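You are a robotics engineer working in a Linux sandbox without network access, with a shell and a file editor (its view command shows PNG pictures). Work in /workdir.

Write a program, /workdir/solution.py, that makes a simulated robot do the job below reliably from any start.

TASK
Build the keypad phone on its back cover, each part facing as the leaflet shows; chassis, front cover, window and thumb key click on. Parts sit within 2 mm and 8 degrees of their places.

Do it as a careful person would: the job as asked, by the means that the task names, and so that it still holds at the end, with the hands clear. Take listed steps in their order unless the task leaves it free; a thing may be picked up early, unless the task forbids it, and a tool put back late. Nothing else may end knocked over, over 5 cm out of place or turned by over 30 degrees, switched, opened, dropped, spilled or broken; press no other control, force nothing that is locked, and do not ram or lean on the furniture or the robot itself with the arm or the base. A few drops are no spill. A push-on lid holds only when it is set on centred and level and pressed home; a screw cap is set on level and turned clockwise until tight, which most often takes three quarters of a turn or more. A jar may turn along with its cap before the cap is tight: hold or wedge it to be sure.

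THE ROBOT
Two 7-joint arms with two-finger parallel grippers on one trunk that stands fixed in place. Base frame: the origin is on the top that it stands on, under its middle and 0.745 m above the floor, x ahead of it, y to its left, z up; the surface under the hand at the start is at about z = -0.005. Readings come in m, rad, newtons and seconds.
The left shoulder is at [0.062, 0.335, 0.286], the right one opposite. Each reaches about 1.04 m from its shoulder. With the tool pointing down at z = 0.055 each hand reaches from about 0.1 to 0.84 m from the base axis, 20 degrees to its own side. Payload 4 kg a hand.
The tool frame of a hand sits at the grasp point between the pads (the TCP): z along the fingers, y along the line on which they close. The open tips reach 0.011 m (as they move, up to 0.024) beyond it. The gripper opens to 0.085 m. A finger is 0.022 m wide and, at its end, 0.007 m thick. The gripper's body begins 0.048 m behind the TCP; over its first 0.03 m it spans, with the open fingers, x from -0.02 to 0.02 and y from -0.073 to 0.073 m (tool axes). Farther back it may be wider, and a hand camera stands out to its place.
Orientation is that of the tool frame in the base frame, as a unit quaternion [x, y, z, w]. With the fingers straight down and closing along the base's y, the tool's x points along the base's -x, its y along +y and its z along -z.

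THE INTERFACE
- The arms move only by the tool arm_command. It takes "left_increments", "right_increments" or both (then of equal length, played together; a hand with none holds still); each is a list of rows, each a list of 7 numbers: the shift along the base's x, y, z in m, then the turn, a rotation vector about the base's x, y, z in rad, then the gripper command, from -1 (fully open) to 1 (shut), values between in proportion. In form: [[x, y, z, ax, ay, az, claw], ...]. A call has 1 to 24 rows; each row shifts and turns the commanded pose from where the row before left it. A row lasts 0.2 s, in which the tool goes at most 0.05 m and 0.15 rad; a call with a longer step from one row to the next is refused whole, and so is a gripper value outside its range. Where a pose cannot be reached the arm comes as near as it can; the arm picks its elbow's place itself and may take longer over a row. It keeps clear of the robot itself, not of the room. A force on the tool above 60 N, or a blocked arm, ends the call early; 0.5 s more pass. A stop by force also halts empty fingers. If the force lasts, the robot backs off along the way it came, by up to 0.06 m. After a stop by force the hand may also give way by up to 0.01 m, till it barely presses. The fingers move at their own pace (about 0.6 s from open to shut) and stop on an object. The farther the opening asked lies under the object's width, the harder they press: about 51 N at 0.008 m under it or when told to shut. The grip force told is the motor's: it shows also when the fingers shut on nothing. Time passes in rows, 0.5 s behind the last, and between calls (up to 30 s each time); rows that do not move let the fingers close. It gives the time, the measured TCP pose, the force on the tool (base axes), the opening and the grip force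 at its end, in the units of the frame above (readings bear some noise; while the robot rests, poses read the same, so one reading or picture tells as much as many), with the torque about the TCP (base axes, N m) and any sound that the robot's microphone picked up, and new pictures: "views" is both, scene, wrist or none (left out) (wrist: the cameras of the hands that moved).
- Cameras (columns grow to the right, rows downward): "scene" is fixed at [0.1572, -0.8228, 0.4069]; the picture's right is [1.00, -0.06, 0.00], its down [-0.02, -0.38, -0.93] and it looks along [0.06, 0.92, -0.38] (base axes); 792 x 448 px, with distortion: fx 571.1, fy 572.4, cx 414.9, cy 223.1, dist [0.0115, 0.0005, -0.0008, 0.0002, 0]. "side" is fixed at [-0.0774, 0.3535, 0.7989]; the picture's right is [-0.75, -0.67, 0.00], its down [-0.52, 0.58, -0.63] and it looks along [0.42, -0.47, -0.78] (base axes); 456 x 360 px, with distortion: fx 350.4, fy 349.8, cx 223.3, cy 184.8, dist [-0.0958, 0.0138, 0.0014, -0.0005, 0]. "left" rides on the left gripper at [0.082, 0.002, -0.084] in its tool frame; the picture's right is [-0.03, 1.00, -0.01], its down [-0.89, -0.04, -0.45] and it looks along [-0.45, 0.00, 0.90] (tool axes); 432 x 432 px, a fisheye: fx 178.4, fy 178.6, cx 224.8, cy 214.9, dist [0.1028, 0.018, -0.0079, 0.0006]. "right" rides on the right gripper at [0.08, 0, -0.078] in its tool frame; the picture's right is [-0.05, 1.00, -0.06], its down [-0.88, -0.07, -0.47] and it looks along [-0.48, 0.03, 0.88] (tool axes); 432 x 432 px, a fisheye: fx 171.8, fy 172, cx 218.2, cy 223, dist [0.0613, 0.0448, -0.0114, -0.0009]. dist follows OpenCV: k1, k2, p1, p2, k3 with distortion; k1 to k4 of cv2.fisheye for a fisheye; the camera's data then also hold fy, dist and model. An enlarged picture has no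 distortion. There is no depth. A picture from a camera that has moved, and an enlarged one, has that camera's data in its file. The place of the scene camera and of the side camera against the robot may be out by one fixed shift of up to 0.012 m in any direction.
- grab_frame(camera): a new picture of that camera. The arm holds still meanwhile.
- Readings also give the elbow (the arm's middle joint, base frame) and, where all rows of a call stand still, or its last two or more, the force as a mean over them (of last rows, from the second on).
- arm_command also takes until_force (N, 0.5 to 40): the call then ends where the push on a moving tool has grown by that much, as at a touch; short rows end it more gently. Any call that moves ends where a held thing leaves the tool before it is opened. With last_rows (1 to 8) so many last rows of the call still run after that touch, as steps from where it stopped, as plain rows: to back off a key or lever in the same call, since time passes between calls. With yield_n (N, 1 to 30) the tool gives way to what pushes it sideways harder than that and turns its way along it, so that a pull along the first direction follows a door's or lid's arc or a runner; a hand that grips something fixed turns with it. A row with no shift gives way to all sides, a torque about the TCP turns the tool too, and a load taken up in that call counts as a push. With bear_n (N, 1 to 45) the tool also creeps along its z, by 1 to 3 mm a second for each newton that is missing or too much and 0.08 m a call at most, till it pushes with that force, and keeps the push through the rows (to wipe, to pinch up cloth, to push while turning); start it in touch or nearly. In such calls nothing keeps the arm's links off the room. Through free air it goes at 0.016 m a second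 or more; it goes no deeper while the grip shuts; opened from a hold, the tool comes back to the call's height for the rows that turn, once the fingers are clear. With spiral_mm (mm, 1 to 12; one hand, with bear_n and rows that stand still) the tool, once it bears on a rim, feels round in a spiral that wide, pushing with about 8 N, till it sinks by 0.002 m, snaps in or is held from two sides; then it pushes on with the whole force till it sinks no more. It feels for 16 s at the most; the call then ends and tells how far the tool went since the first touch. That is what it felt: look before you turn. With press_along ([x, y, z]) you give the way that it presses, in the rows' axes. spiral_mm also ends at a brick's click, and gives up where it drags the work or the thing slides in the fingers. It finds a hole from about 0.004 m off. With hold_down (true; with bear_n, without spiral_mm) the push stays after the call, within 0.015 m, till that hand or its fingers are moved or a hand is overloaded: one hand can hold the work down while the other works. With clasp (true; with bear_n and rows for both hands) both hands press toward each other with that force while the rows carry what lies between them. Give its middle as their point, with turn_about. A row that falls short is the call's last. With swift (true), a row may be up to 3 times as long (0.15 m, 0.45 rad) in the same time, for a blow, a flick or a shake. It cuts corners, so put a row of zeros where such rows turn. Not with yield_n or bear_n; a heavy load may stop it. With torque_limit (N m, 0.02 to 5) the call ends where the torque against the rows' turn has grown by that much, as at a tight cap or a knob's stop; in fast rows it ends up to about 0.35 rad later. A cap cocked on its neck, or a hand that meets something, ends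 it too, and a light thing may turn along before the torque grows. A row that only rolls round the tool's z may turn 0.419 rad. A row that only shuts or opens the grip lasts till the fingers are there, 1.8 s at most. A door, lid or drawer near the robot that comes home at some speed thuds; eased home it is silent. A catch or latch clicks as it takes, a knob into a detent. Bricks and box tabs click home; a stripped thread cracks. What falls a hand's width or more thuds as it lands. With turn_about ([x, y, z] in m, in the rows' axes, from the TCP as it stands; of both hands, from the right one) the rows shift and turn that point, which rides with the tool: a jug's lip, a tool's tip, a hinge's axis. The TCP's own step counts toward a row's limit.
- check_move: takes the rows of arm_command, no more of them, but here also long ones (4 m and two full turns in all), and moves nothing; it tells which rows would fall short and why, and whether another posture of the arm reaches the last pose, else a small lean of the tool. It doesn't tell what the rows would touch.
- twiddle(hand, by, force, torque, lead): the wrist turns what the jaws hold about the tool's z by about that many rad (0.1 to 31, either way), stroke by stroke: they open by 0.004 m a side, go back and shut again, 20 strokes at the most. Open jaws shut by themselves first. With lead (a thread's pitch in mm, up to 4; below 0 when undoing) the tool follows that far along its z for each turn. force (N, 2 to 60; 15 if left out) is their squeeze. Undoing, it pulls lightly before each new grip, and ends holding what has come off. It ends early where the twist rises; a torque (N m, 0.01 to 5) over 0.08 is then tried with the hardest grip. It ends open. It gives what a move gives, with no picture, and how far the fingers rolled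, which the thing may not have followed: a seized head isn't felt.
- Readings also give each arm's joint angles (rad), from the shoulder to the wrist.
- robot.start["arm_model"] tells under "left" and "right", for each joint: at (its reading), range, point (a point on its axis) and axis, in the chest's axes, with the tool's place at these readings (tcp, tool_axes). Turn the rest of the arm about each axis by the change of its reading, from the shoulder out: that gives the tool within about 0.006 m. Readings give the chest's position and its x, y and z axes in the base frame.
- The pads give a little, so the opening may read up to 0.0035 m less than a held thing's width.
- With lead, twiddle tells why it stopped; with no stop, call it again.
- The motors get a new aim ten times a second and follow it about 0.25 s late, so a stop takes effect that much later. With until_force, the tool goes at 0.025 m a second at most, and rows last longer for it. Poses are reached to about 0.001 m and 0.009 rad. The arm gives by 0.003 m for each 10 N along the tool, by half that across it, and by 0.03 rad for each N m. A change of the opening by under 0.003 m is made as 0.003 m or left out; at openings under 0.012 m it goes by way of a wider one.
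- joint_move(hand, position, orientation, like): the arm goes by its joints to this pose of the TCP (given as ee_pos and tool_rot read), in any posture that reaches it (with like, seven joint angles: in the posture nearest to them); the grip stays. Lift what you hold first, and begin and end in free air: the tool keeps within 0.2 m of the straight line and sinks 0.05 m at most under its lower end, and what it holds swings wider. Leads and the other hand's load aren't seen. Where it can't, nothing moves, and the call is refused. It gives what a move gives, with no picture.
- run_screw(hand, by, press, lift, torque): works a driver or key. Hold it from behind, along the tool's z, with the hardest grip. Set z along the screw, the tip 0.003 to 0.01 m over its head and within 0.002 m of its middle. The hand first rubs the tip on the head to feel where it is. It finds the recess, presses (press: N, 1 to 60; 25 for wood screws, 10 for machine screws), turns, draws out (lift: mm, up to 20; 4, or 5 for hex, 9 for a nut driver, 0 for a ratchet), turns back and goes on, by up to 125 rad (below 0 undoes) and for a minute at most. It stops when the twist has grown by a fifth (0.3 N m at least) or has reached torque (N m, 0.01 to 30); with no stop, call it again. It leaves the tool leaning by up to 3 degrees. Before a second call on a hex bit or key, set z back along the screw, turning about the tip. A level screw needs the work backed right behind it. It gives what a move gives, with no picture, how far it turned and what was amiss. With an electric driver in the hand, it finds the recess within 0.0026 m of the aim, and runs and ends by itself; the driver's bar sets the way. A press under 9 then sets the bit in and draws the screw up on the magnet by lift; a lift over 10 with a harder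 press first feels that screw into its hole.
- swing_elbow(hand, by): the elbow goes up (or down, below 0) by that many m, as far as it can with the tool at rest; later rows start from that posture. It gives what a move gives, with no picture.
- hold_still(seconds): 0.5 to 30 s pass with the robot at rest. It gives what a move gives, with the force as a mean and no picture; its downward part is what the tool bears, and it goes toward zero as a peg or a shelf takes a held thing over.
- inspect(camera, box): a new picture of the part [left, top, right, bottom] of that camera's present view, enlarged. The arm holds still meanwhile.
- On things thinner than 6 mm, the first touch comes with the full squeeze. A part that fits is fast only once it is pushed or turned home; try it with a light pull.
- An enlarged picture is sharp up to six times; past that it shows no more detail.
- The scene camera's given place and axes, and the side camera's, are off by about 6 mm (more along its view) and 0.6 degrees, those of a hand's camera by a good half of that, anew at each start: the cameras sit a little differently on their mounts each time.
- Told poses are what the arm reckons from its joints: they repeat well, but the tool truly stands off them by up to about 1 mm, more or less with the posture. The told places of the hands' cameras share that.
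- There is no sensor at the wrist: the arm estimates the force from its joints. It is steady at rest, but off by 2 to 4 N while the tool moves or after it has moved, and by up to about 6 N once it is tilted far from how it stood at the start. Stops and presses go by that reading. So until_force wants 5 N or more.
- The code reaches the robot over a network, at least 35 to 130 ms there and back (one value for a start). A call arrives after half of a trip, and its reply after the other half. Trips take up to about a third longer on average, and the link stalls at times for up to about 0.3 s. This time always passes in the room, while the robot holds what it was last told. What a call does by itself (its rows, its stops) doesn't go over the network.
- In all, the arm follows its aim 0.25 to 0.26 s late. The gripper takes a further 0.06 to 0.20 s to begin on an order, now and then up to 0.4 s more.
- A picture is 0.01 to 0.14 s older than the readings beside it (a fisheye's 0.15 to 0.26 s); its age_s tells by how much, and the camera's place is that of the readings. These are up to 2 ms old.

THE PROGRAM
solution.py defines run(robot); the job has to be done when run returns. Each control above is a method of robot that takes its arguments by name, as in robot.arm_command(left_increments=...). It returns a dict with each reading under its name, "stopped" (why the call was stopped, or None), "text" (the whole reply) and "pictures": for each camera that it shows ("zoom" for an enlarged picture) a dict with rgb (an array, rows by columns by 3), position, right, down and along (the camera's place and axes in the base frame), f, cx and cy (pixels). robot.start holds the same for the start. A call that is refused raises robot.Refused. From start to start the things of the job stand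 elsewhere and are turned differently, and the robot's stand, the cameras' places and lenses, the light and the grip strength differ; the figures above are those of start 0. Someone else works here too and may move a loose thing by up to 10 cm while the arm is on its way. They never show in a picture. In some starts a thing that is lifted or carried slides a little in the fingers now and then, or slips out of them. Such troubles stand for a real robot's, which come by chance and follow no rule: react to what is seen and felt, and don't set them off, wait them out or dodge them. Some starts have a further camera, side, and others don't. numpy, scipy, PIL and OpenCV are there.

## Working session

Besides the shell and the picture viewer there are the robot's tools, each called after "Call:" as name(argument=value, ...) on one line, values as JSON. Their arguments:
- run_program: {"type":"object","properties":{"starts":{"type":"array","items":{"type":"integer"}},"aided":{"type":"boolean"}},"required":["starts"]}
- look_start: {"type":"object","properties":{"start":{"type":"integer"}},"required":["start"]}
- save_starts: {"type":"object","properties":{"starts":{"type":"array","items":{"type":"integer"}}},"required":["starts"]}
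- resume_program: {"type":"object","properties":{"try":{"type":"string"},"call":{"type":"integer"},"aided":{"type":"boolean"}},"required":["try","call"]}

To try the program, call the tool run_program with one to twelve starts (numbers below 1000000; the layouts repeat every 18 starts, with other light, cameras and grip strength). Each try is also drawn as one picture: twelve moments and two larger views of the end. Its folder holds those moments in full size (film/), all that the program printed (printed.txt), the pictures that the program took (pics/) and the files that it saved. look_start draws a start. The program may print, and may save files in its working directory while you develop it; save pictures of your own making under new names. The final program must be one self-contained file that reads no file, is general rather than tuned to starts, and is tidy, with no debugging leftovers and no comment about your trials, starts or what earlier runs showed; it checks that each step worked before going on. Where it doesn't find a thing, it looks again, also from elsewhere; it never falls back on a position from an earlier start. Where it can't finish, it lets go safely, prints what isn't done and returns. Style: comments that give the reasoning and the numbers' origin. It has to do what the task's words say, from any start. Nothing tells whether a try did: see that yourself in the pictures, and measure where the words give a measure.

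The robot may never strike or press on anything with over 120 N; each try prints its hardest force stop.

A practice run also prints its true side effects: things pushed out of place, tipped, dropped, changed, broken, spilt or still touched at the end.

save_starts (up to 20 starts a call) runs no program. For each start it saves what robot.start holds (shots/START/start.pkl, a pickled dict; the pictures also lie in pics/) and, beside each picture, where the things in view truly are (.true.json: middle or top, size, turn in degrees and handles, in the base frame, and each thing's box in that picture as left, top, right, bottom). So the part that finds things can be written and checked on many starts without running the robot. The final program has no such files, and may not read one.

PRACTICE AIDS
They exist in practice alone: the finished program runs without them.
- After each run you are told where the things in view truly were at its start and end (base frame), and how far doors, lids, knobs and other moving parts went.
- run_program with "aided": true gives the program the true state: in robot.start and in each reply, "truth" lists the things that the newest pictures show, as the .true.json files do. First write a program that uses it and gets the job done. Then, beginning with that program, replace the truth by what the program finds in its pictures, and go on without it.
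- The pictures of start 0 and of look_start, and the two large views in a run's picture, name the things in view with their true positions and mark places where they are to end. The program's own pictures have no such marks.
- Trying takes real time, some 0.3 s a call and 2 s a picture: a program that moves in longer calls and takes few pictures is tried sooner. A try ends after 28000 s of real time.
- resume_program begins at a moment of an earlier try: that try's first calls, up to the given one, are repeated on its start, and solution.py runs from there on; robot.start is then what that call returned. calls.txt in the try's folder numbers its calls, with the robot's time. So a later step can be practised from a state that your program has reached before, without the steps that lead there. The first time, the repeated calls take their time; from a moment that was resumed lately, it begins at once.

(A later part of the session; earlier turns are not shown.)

```bash
cd /workdir && cmp solution.py dev/final_061.py && wc -l solution.py && ls && cat dev/pics.py && ls -d */061_* */062_* 2>/dev/null
```

```text
1954 solution.py
__pycache__
dev
pics
runs
shots
solution.py
start0
"""pics.py RUN x y z half [first last] : ortho crops round a point from all close zoom pictures that hold it"""
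from data import *
import json
r=sys.argv[1]; x,y,z,h=map(float,sys.argv[2:6]); a,b=map(int,sys.argv[6:8]) if len(sys.argv)>6 else (0,9999); size=int(sys.argv[8]) if len(sys.argv)>8 else 150
ims=[]
for f in sorted(glob.glob('/workdir/runs/%s/pics/*_zoom.png'%r),key=lambda f:int(f.split('/')[-1].split('_')[0])):
    k=int(f.split('/')[-1].split('_')[0])
    if not a<=k<=b: continue
    v=View(dict(json.load(open(f[:-3]+'json')),rgb=np.ascontiguousarray(cv2.imread(f)[...,::-1])))
    g=np.linspace(-h,h,size); P=np.stack(np.broadcast_arrays(x+g,y-g[:,None],z),-1); px=v.project(P)
    if v.covers(px).mean()>.6 and v.pose[2,3]<260: ims.append(label(sample(v.rgb,px),str(k)))
print(len(ims)); grid(ims,max(1,1350//size))
runs/061_start1080
runs/061_start1081
runs/061_start1082
runs/061_start1083
runs/061_start1084
runs/061_start1085
runs/061_start1086
runs/061_start1087
runs/061_start1088
runs/062_start1089
runs/062_start1090
runs/062_start1091
runs/062_start1092
runs/062_start1093
runs/062_start1094
runs/062_start1095
runs/062_start1096
runs/062_start1097
```

```bash
cd /workdir && for r in 061_start1084 062_start1089 062_start1096; do echo == $r; ls runs/$r; cat runs/$r/printed.txt | head -60; ls runs/$r/pics | tail -3; done
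```

```text
== 061_start1084
calls.txt
film
film.png
pics
printed.txt
solution.py
battery: stopped in row 2 (left hand): the held thing left the tool; the commanded pose is now the measured one
The phone is built.
643_zoom.png
646_zoom.json
646_zoom.png
== 062_start1089
calls.txt
film
film.png
pics
printed.txt
solution.py
The phone is built.
703_zoom.png
706_zoom.json
706_zoom.png
== 062_start1096
calls.txt
film
film.png
pics
printed.txt
solution.py
The phone is built.
655_zoom.png
658_zoom.json
658_zoom.png
```

```bash
cd /workdir && dev/py dev/pics.py 061_start1084 352 44 17 32 0 9999 190 && cp /tmp/m.png /tmp/m1084.png; dev/py dev/pics.py 062_start1089 372 -96 19 32 0 9999 190 && cp /tmp/m.png /tmp/m1089.png; dev/py dev/pics.py 062_start1096 344 -12 15 32 0 9999 190 && cp /tmp/m.png /tmp/m1096.png
```

```text
63
62
68
```

View /tmp/m1084.png

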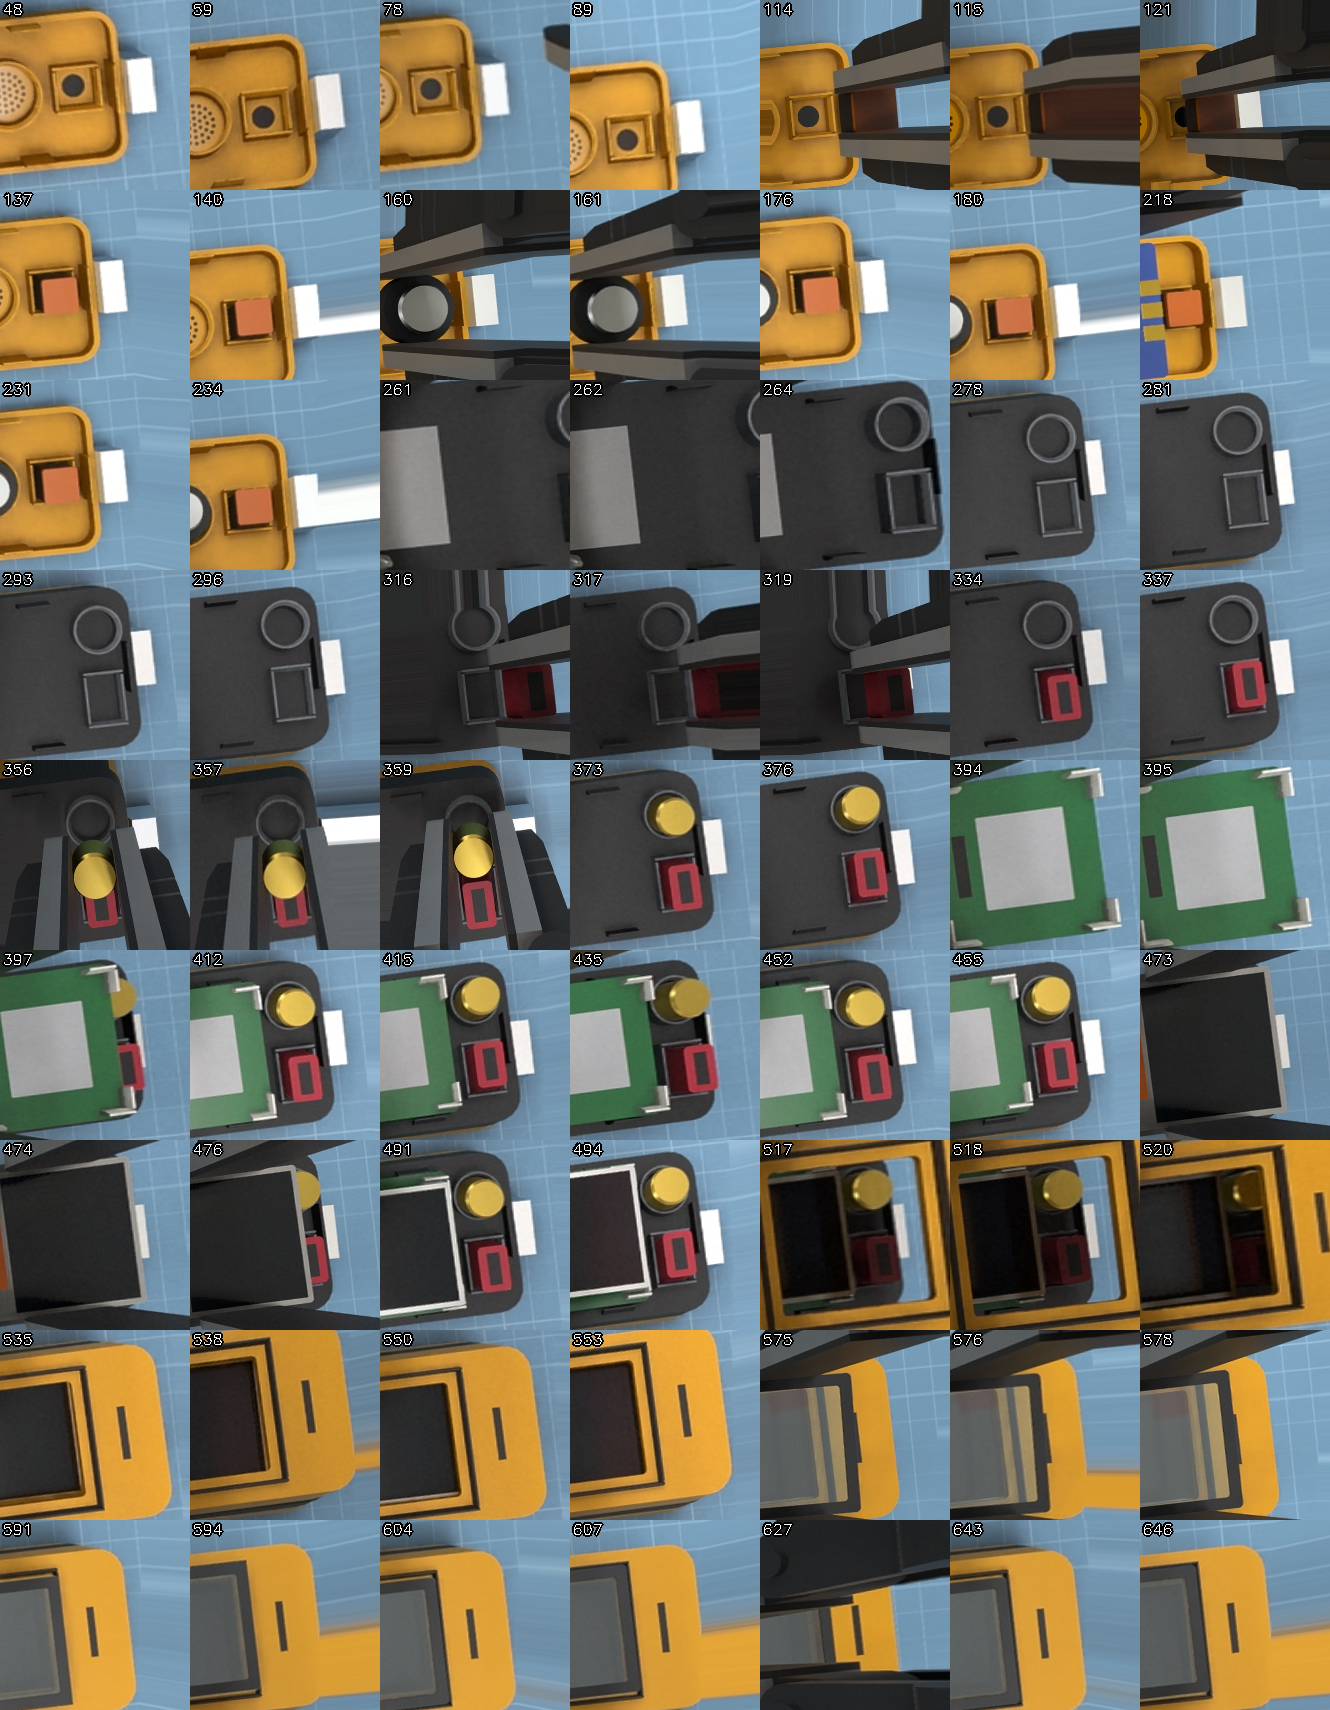

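View /tmp/m1089.png

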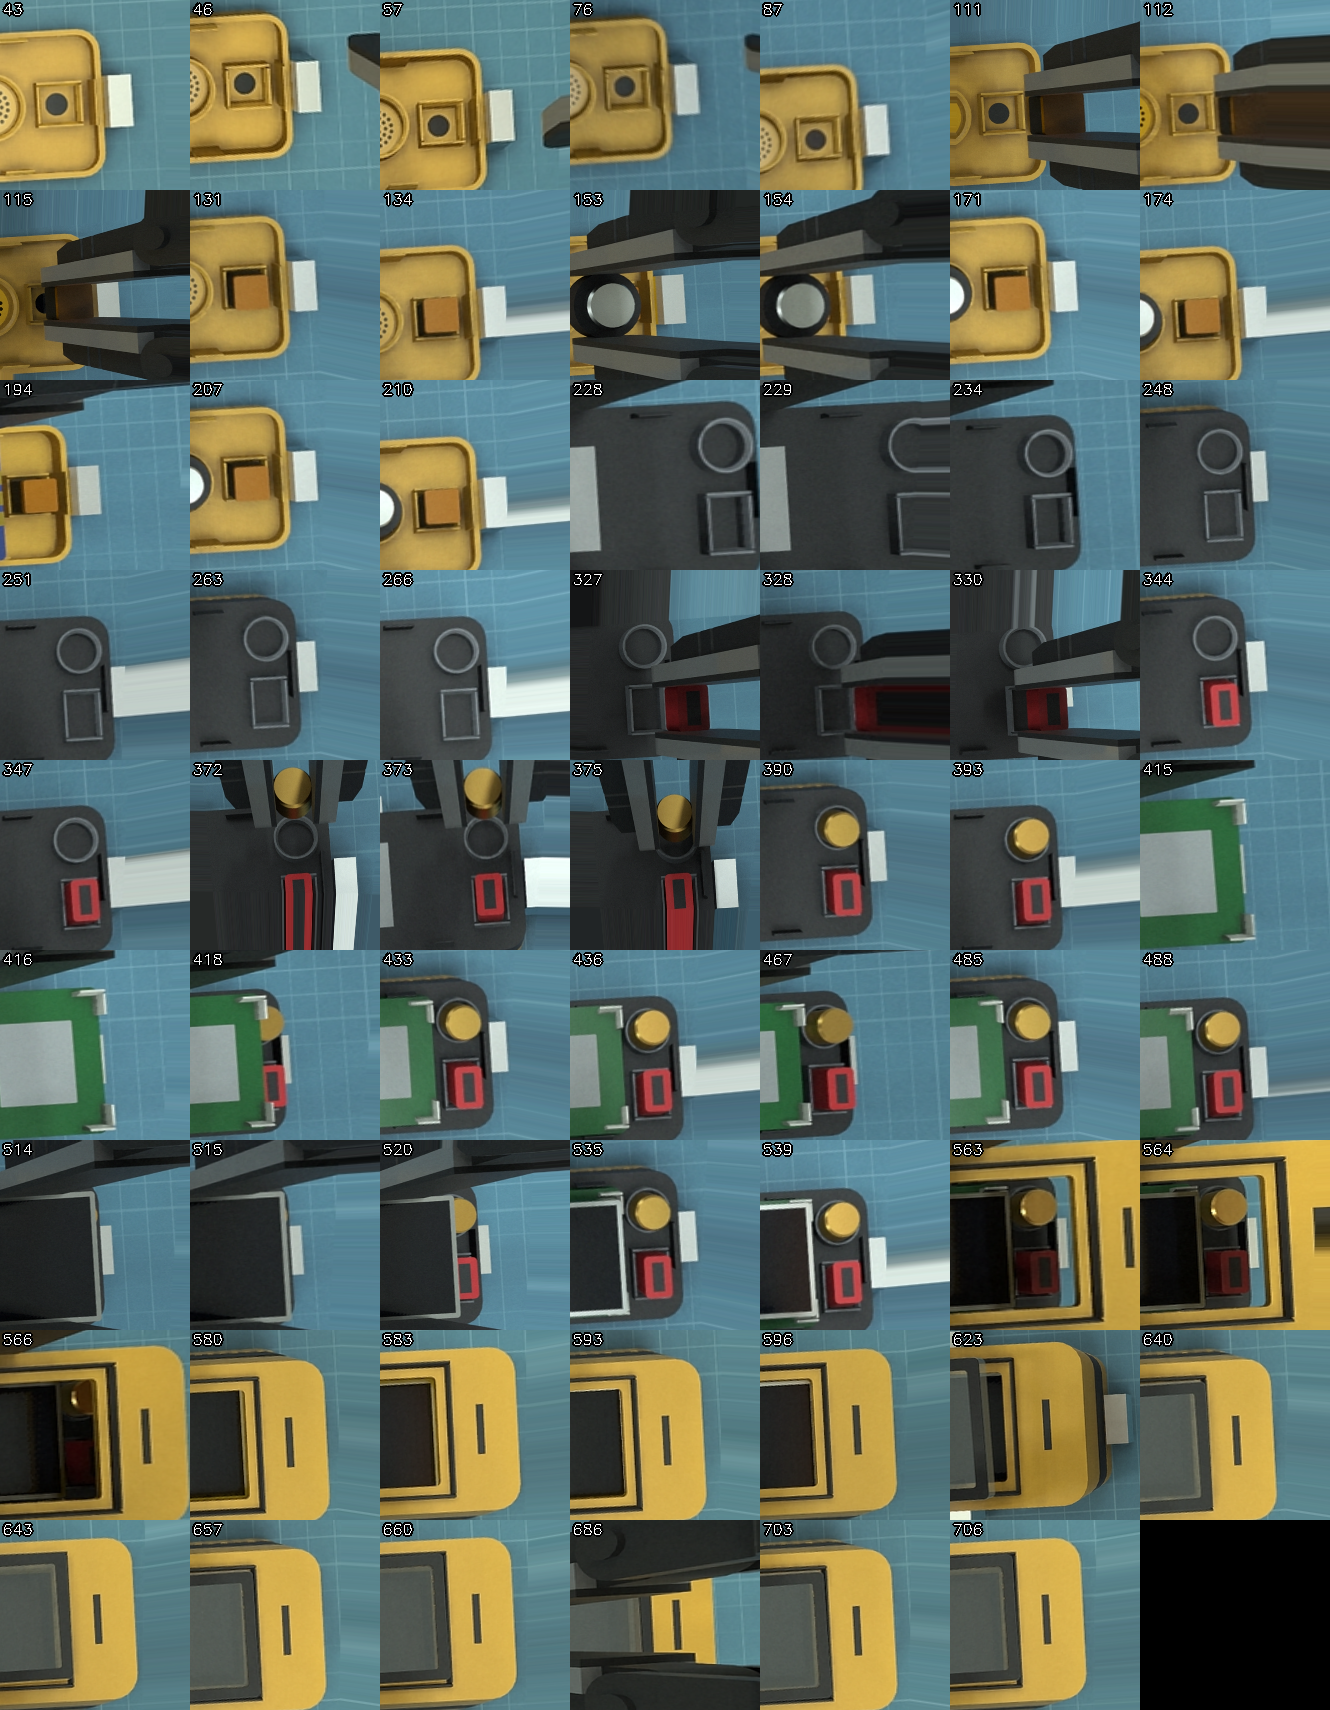

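View /tmp/m1096.png

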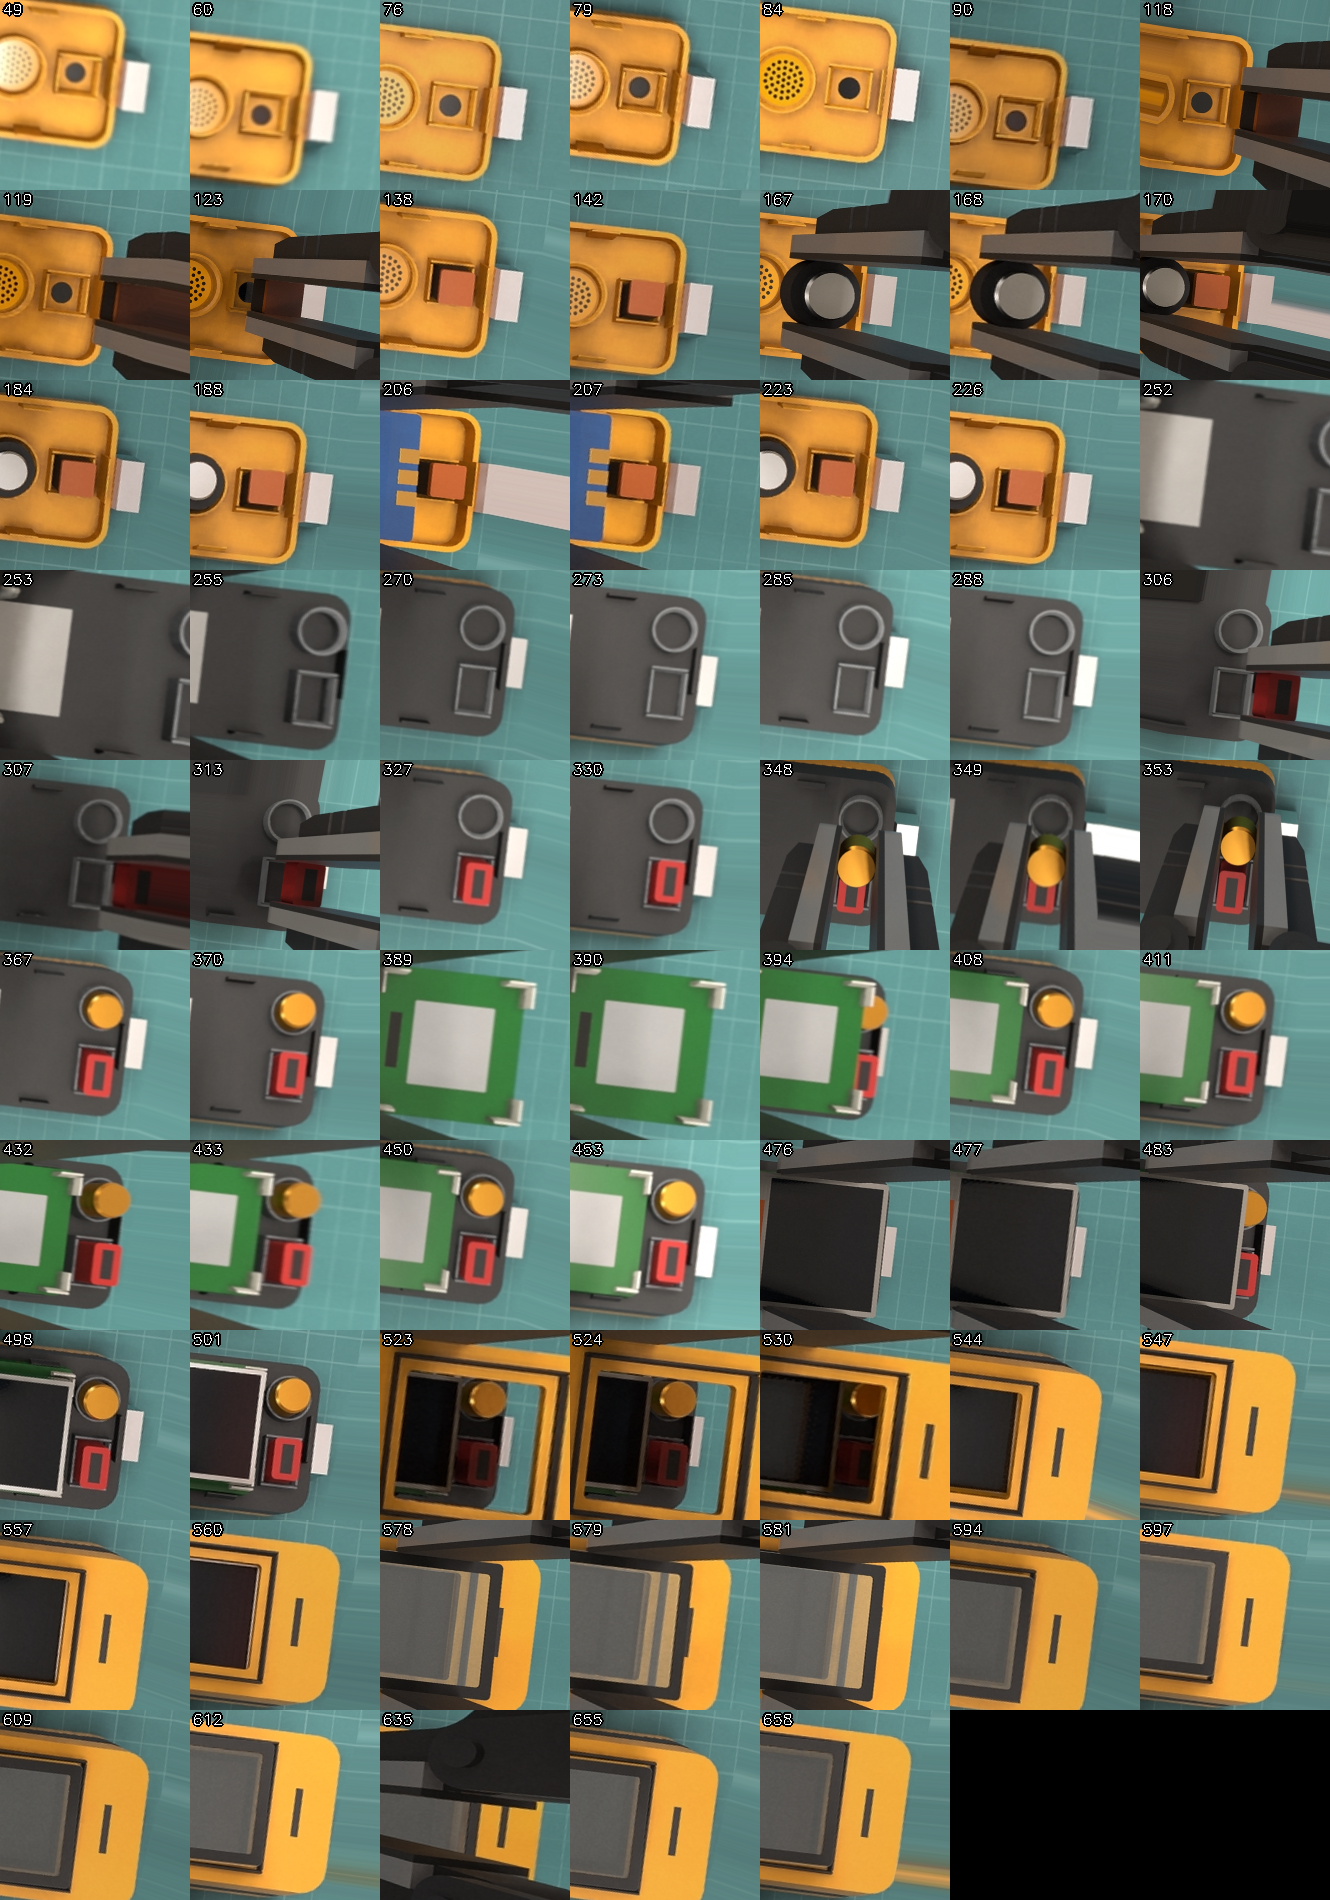

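```bash
cd /workdir && for r in runs/061_* runs/062_*; do cmp -s $r/solution.py solution.py && s=same || s=DIFFERENT; echo "== $r ($s)"; cut -c1-150 $r/printed.txt; done; echo; grep -nE "open\(|imwrite|imread|pickle|np\.load|np\.save|truth|DEBUG|TODO|start [0-9]" solution.py; grep -nE "^(import|from) " solution.py; python3 -m py_compile solution.py && echo compiles
```

```text
== runs/061_start1080 (same)
window: stopped in row 13 (left hand): the held thing left the tool; the commanded pose is now the measured one
The phone is built.
== runs/061_start1081 (same)
The phone is built.
== runs/061_start1082 (same)
The phone is built.
== runs/061_start1083 (same)
screen: stopped in row 4 (left hand): the held thing left the tool; the commanded pose is now the measured one
screen: the fingers stand on something
screen: the fingers stand on something
The phone is built.
== runs/061_start1084 (same)
battery: stopped in row 2 (left hand): the held thing left the tool; the commanded pose is now the measured one
The phone is built.
== runs/061_start1085 (same)
The phone is built.
== runs/061_start1086 (same)
buzzer: it has been moved
The phone is built.
== runs/061_start1087 (same)
keypad: stopped in row 5 (left hand): the held thing left the tool; the commanded pose is now the measured one
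front cover: stopped in row 9 (right hand): the held thing left the tool; the commanded pose is now the measured one
The phone is built.
== runs/061_start1088 (same)
speaker: the arm does not get to its aim
The phone is built.
== runs/062_start1089 (same)
The phone is built.
== runs/062_start1090 (same)
The phone is built.
== runs/062_start1091 (same)
back cover: the left arm finds no way to measure the phone
camera: it has slid in the fingers
board: stopped in row 8 (right hand): the held thing left the tool; the commanded pose is now the measured one
screen: stopped in row 18 (left hand): the held thing left the tool; the commanded pose is now the measured one
The phone is built.
== runs/062_start1092 (same)
The phone is built.
== runs/062_start1093 (same)
The phone is built.
== runs/062_start1094 (same)
The phone is built.
== runs/062_start1095 (same)
chassis: it has been moved
The phone is built.
== runs/062_start1096 (same)
The phone is built.
== runs/062_start1097 (same)
The phone is built.

15:import contextlib
16:import itertools
17:from collections import Counter, namedtuple
19:import cv2
20:import numpy as np
21:from scipy.spatial.transform import Rotation
compiles
```

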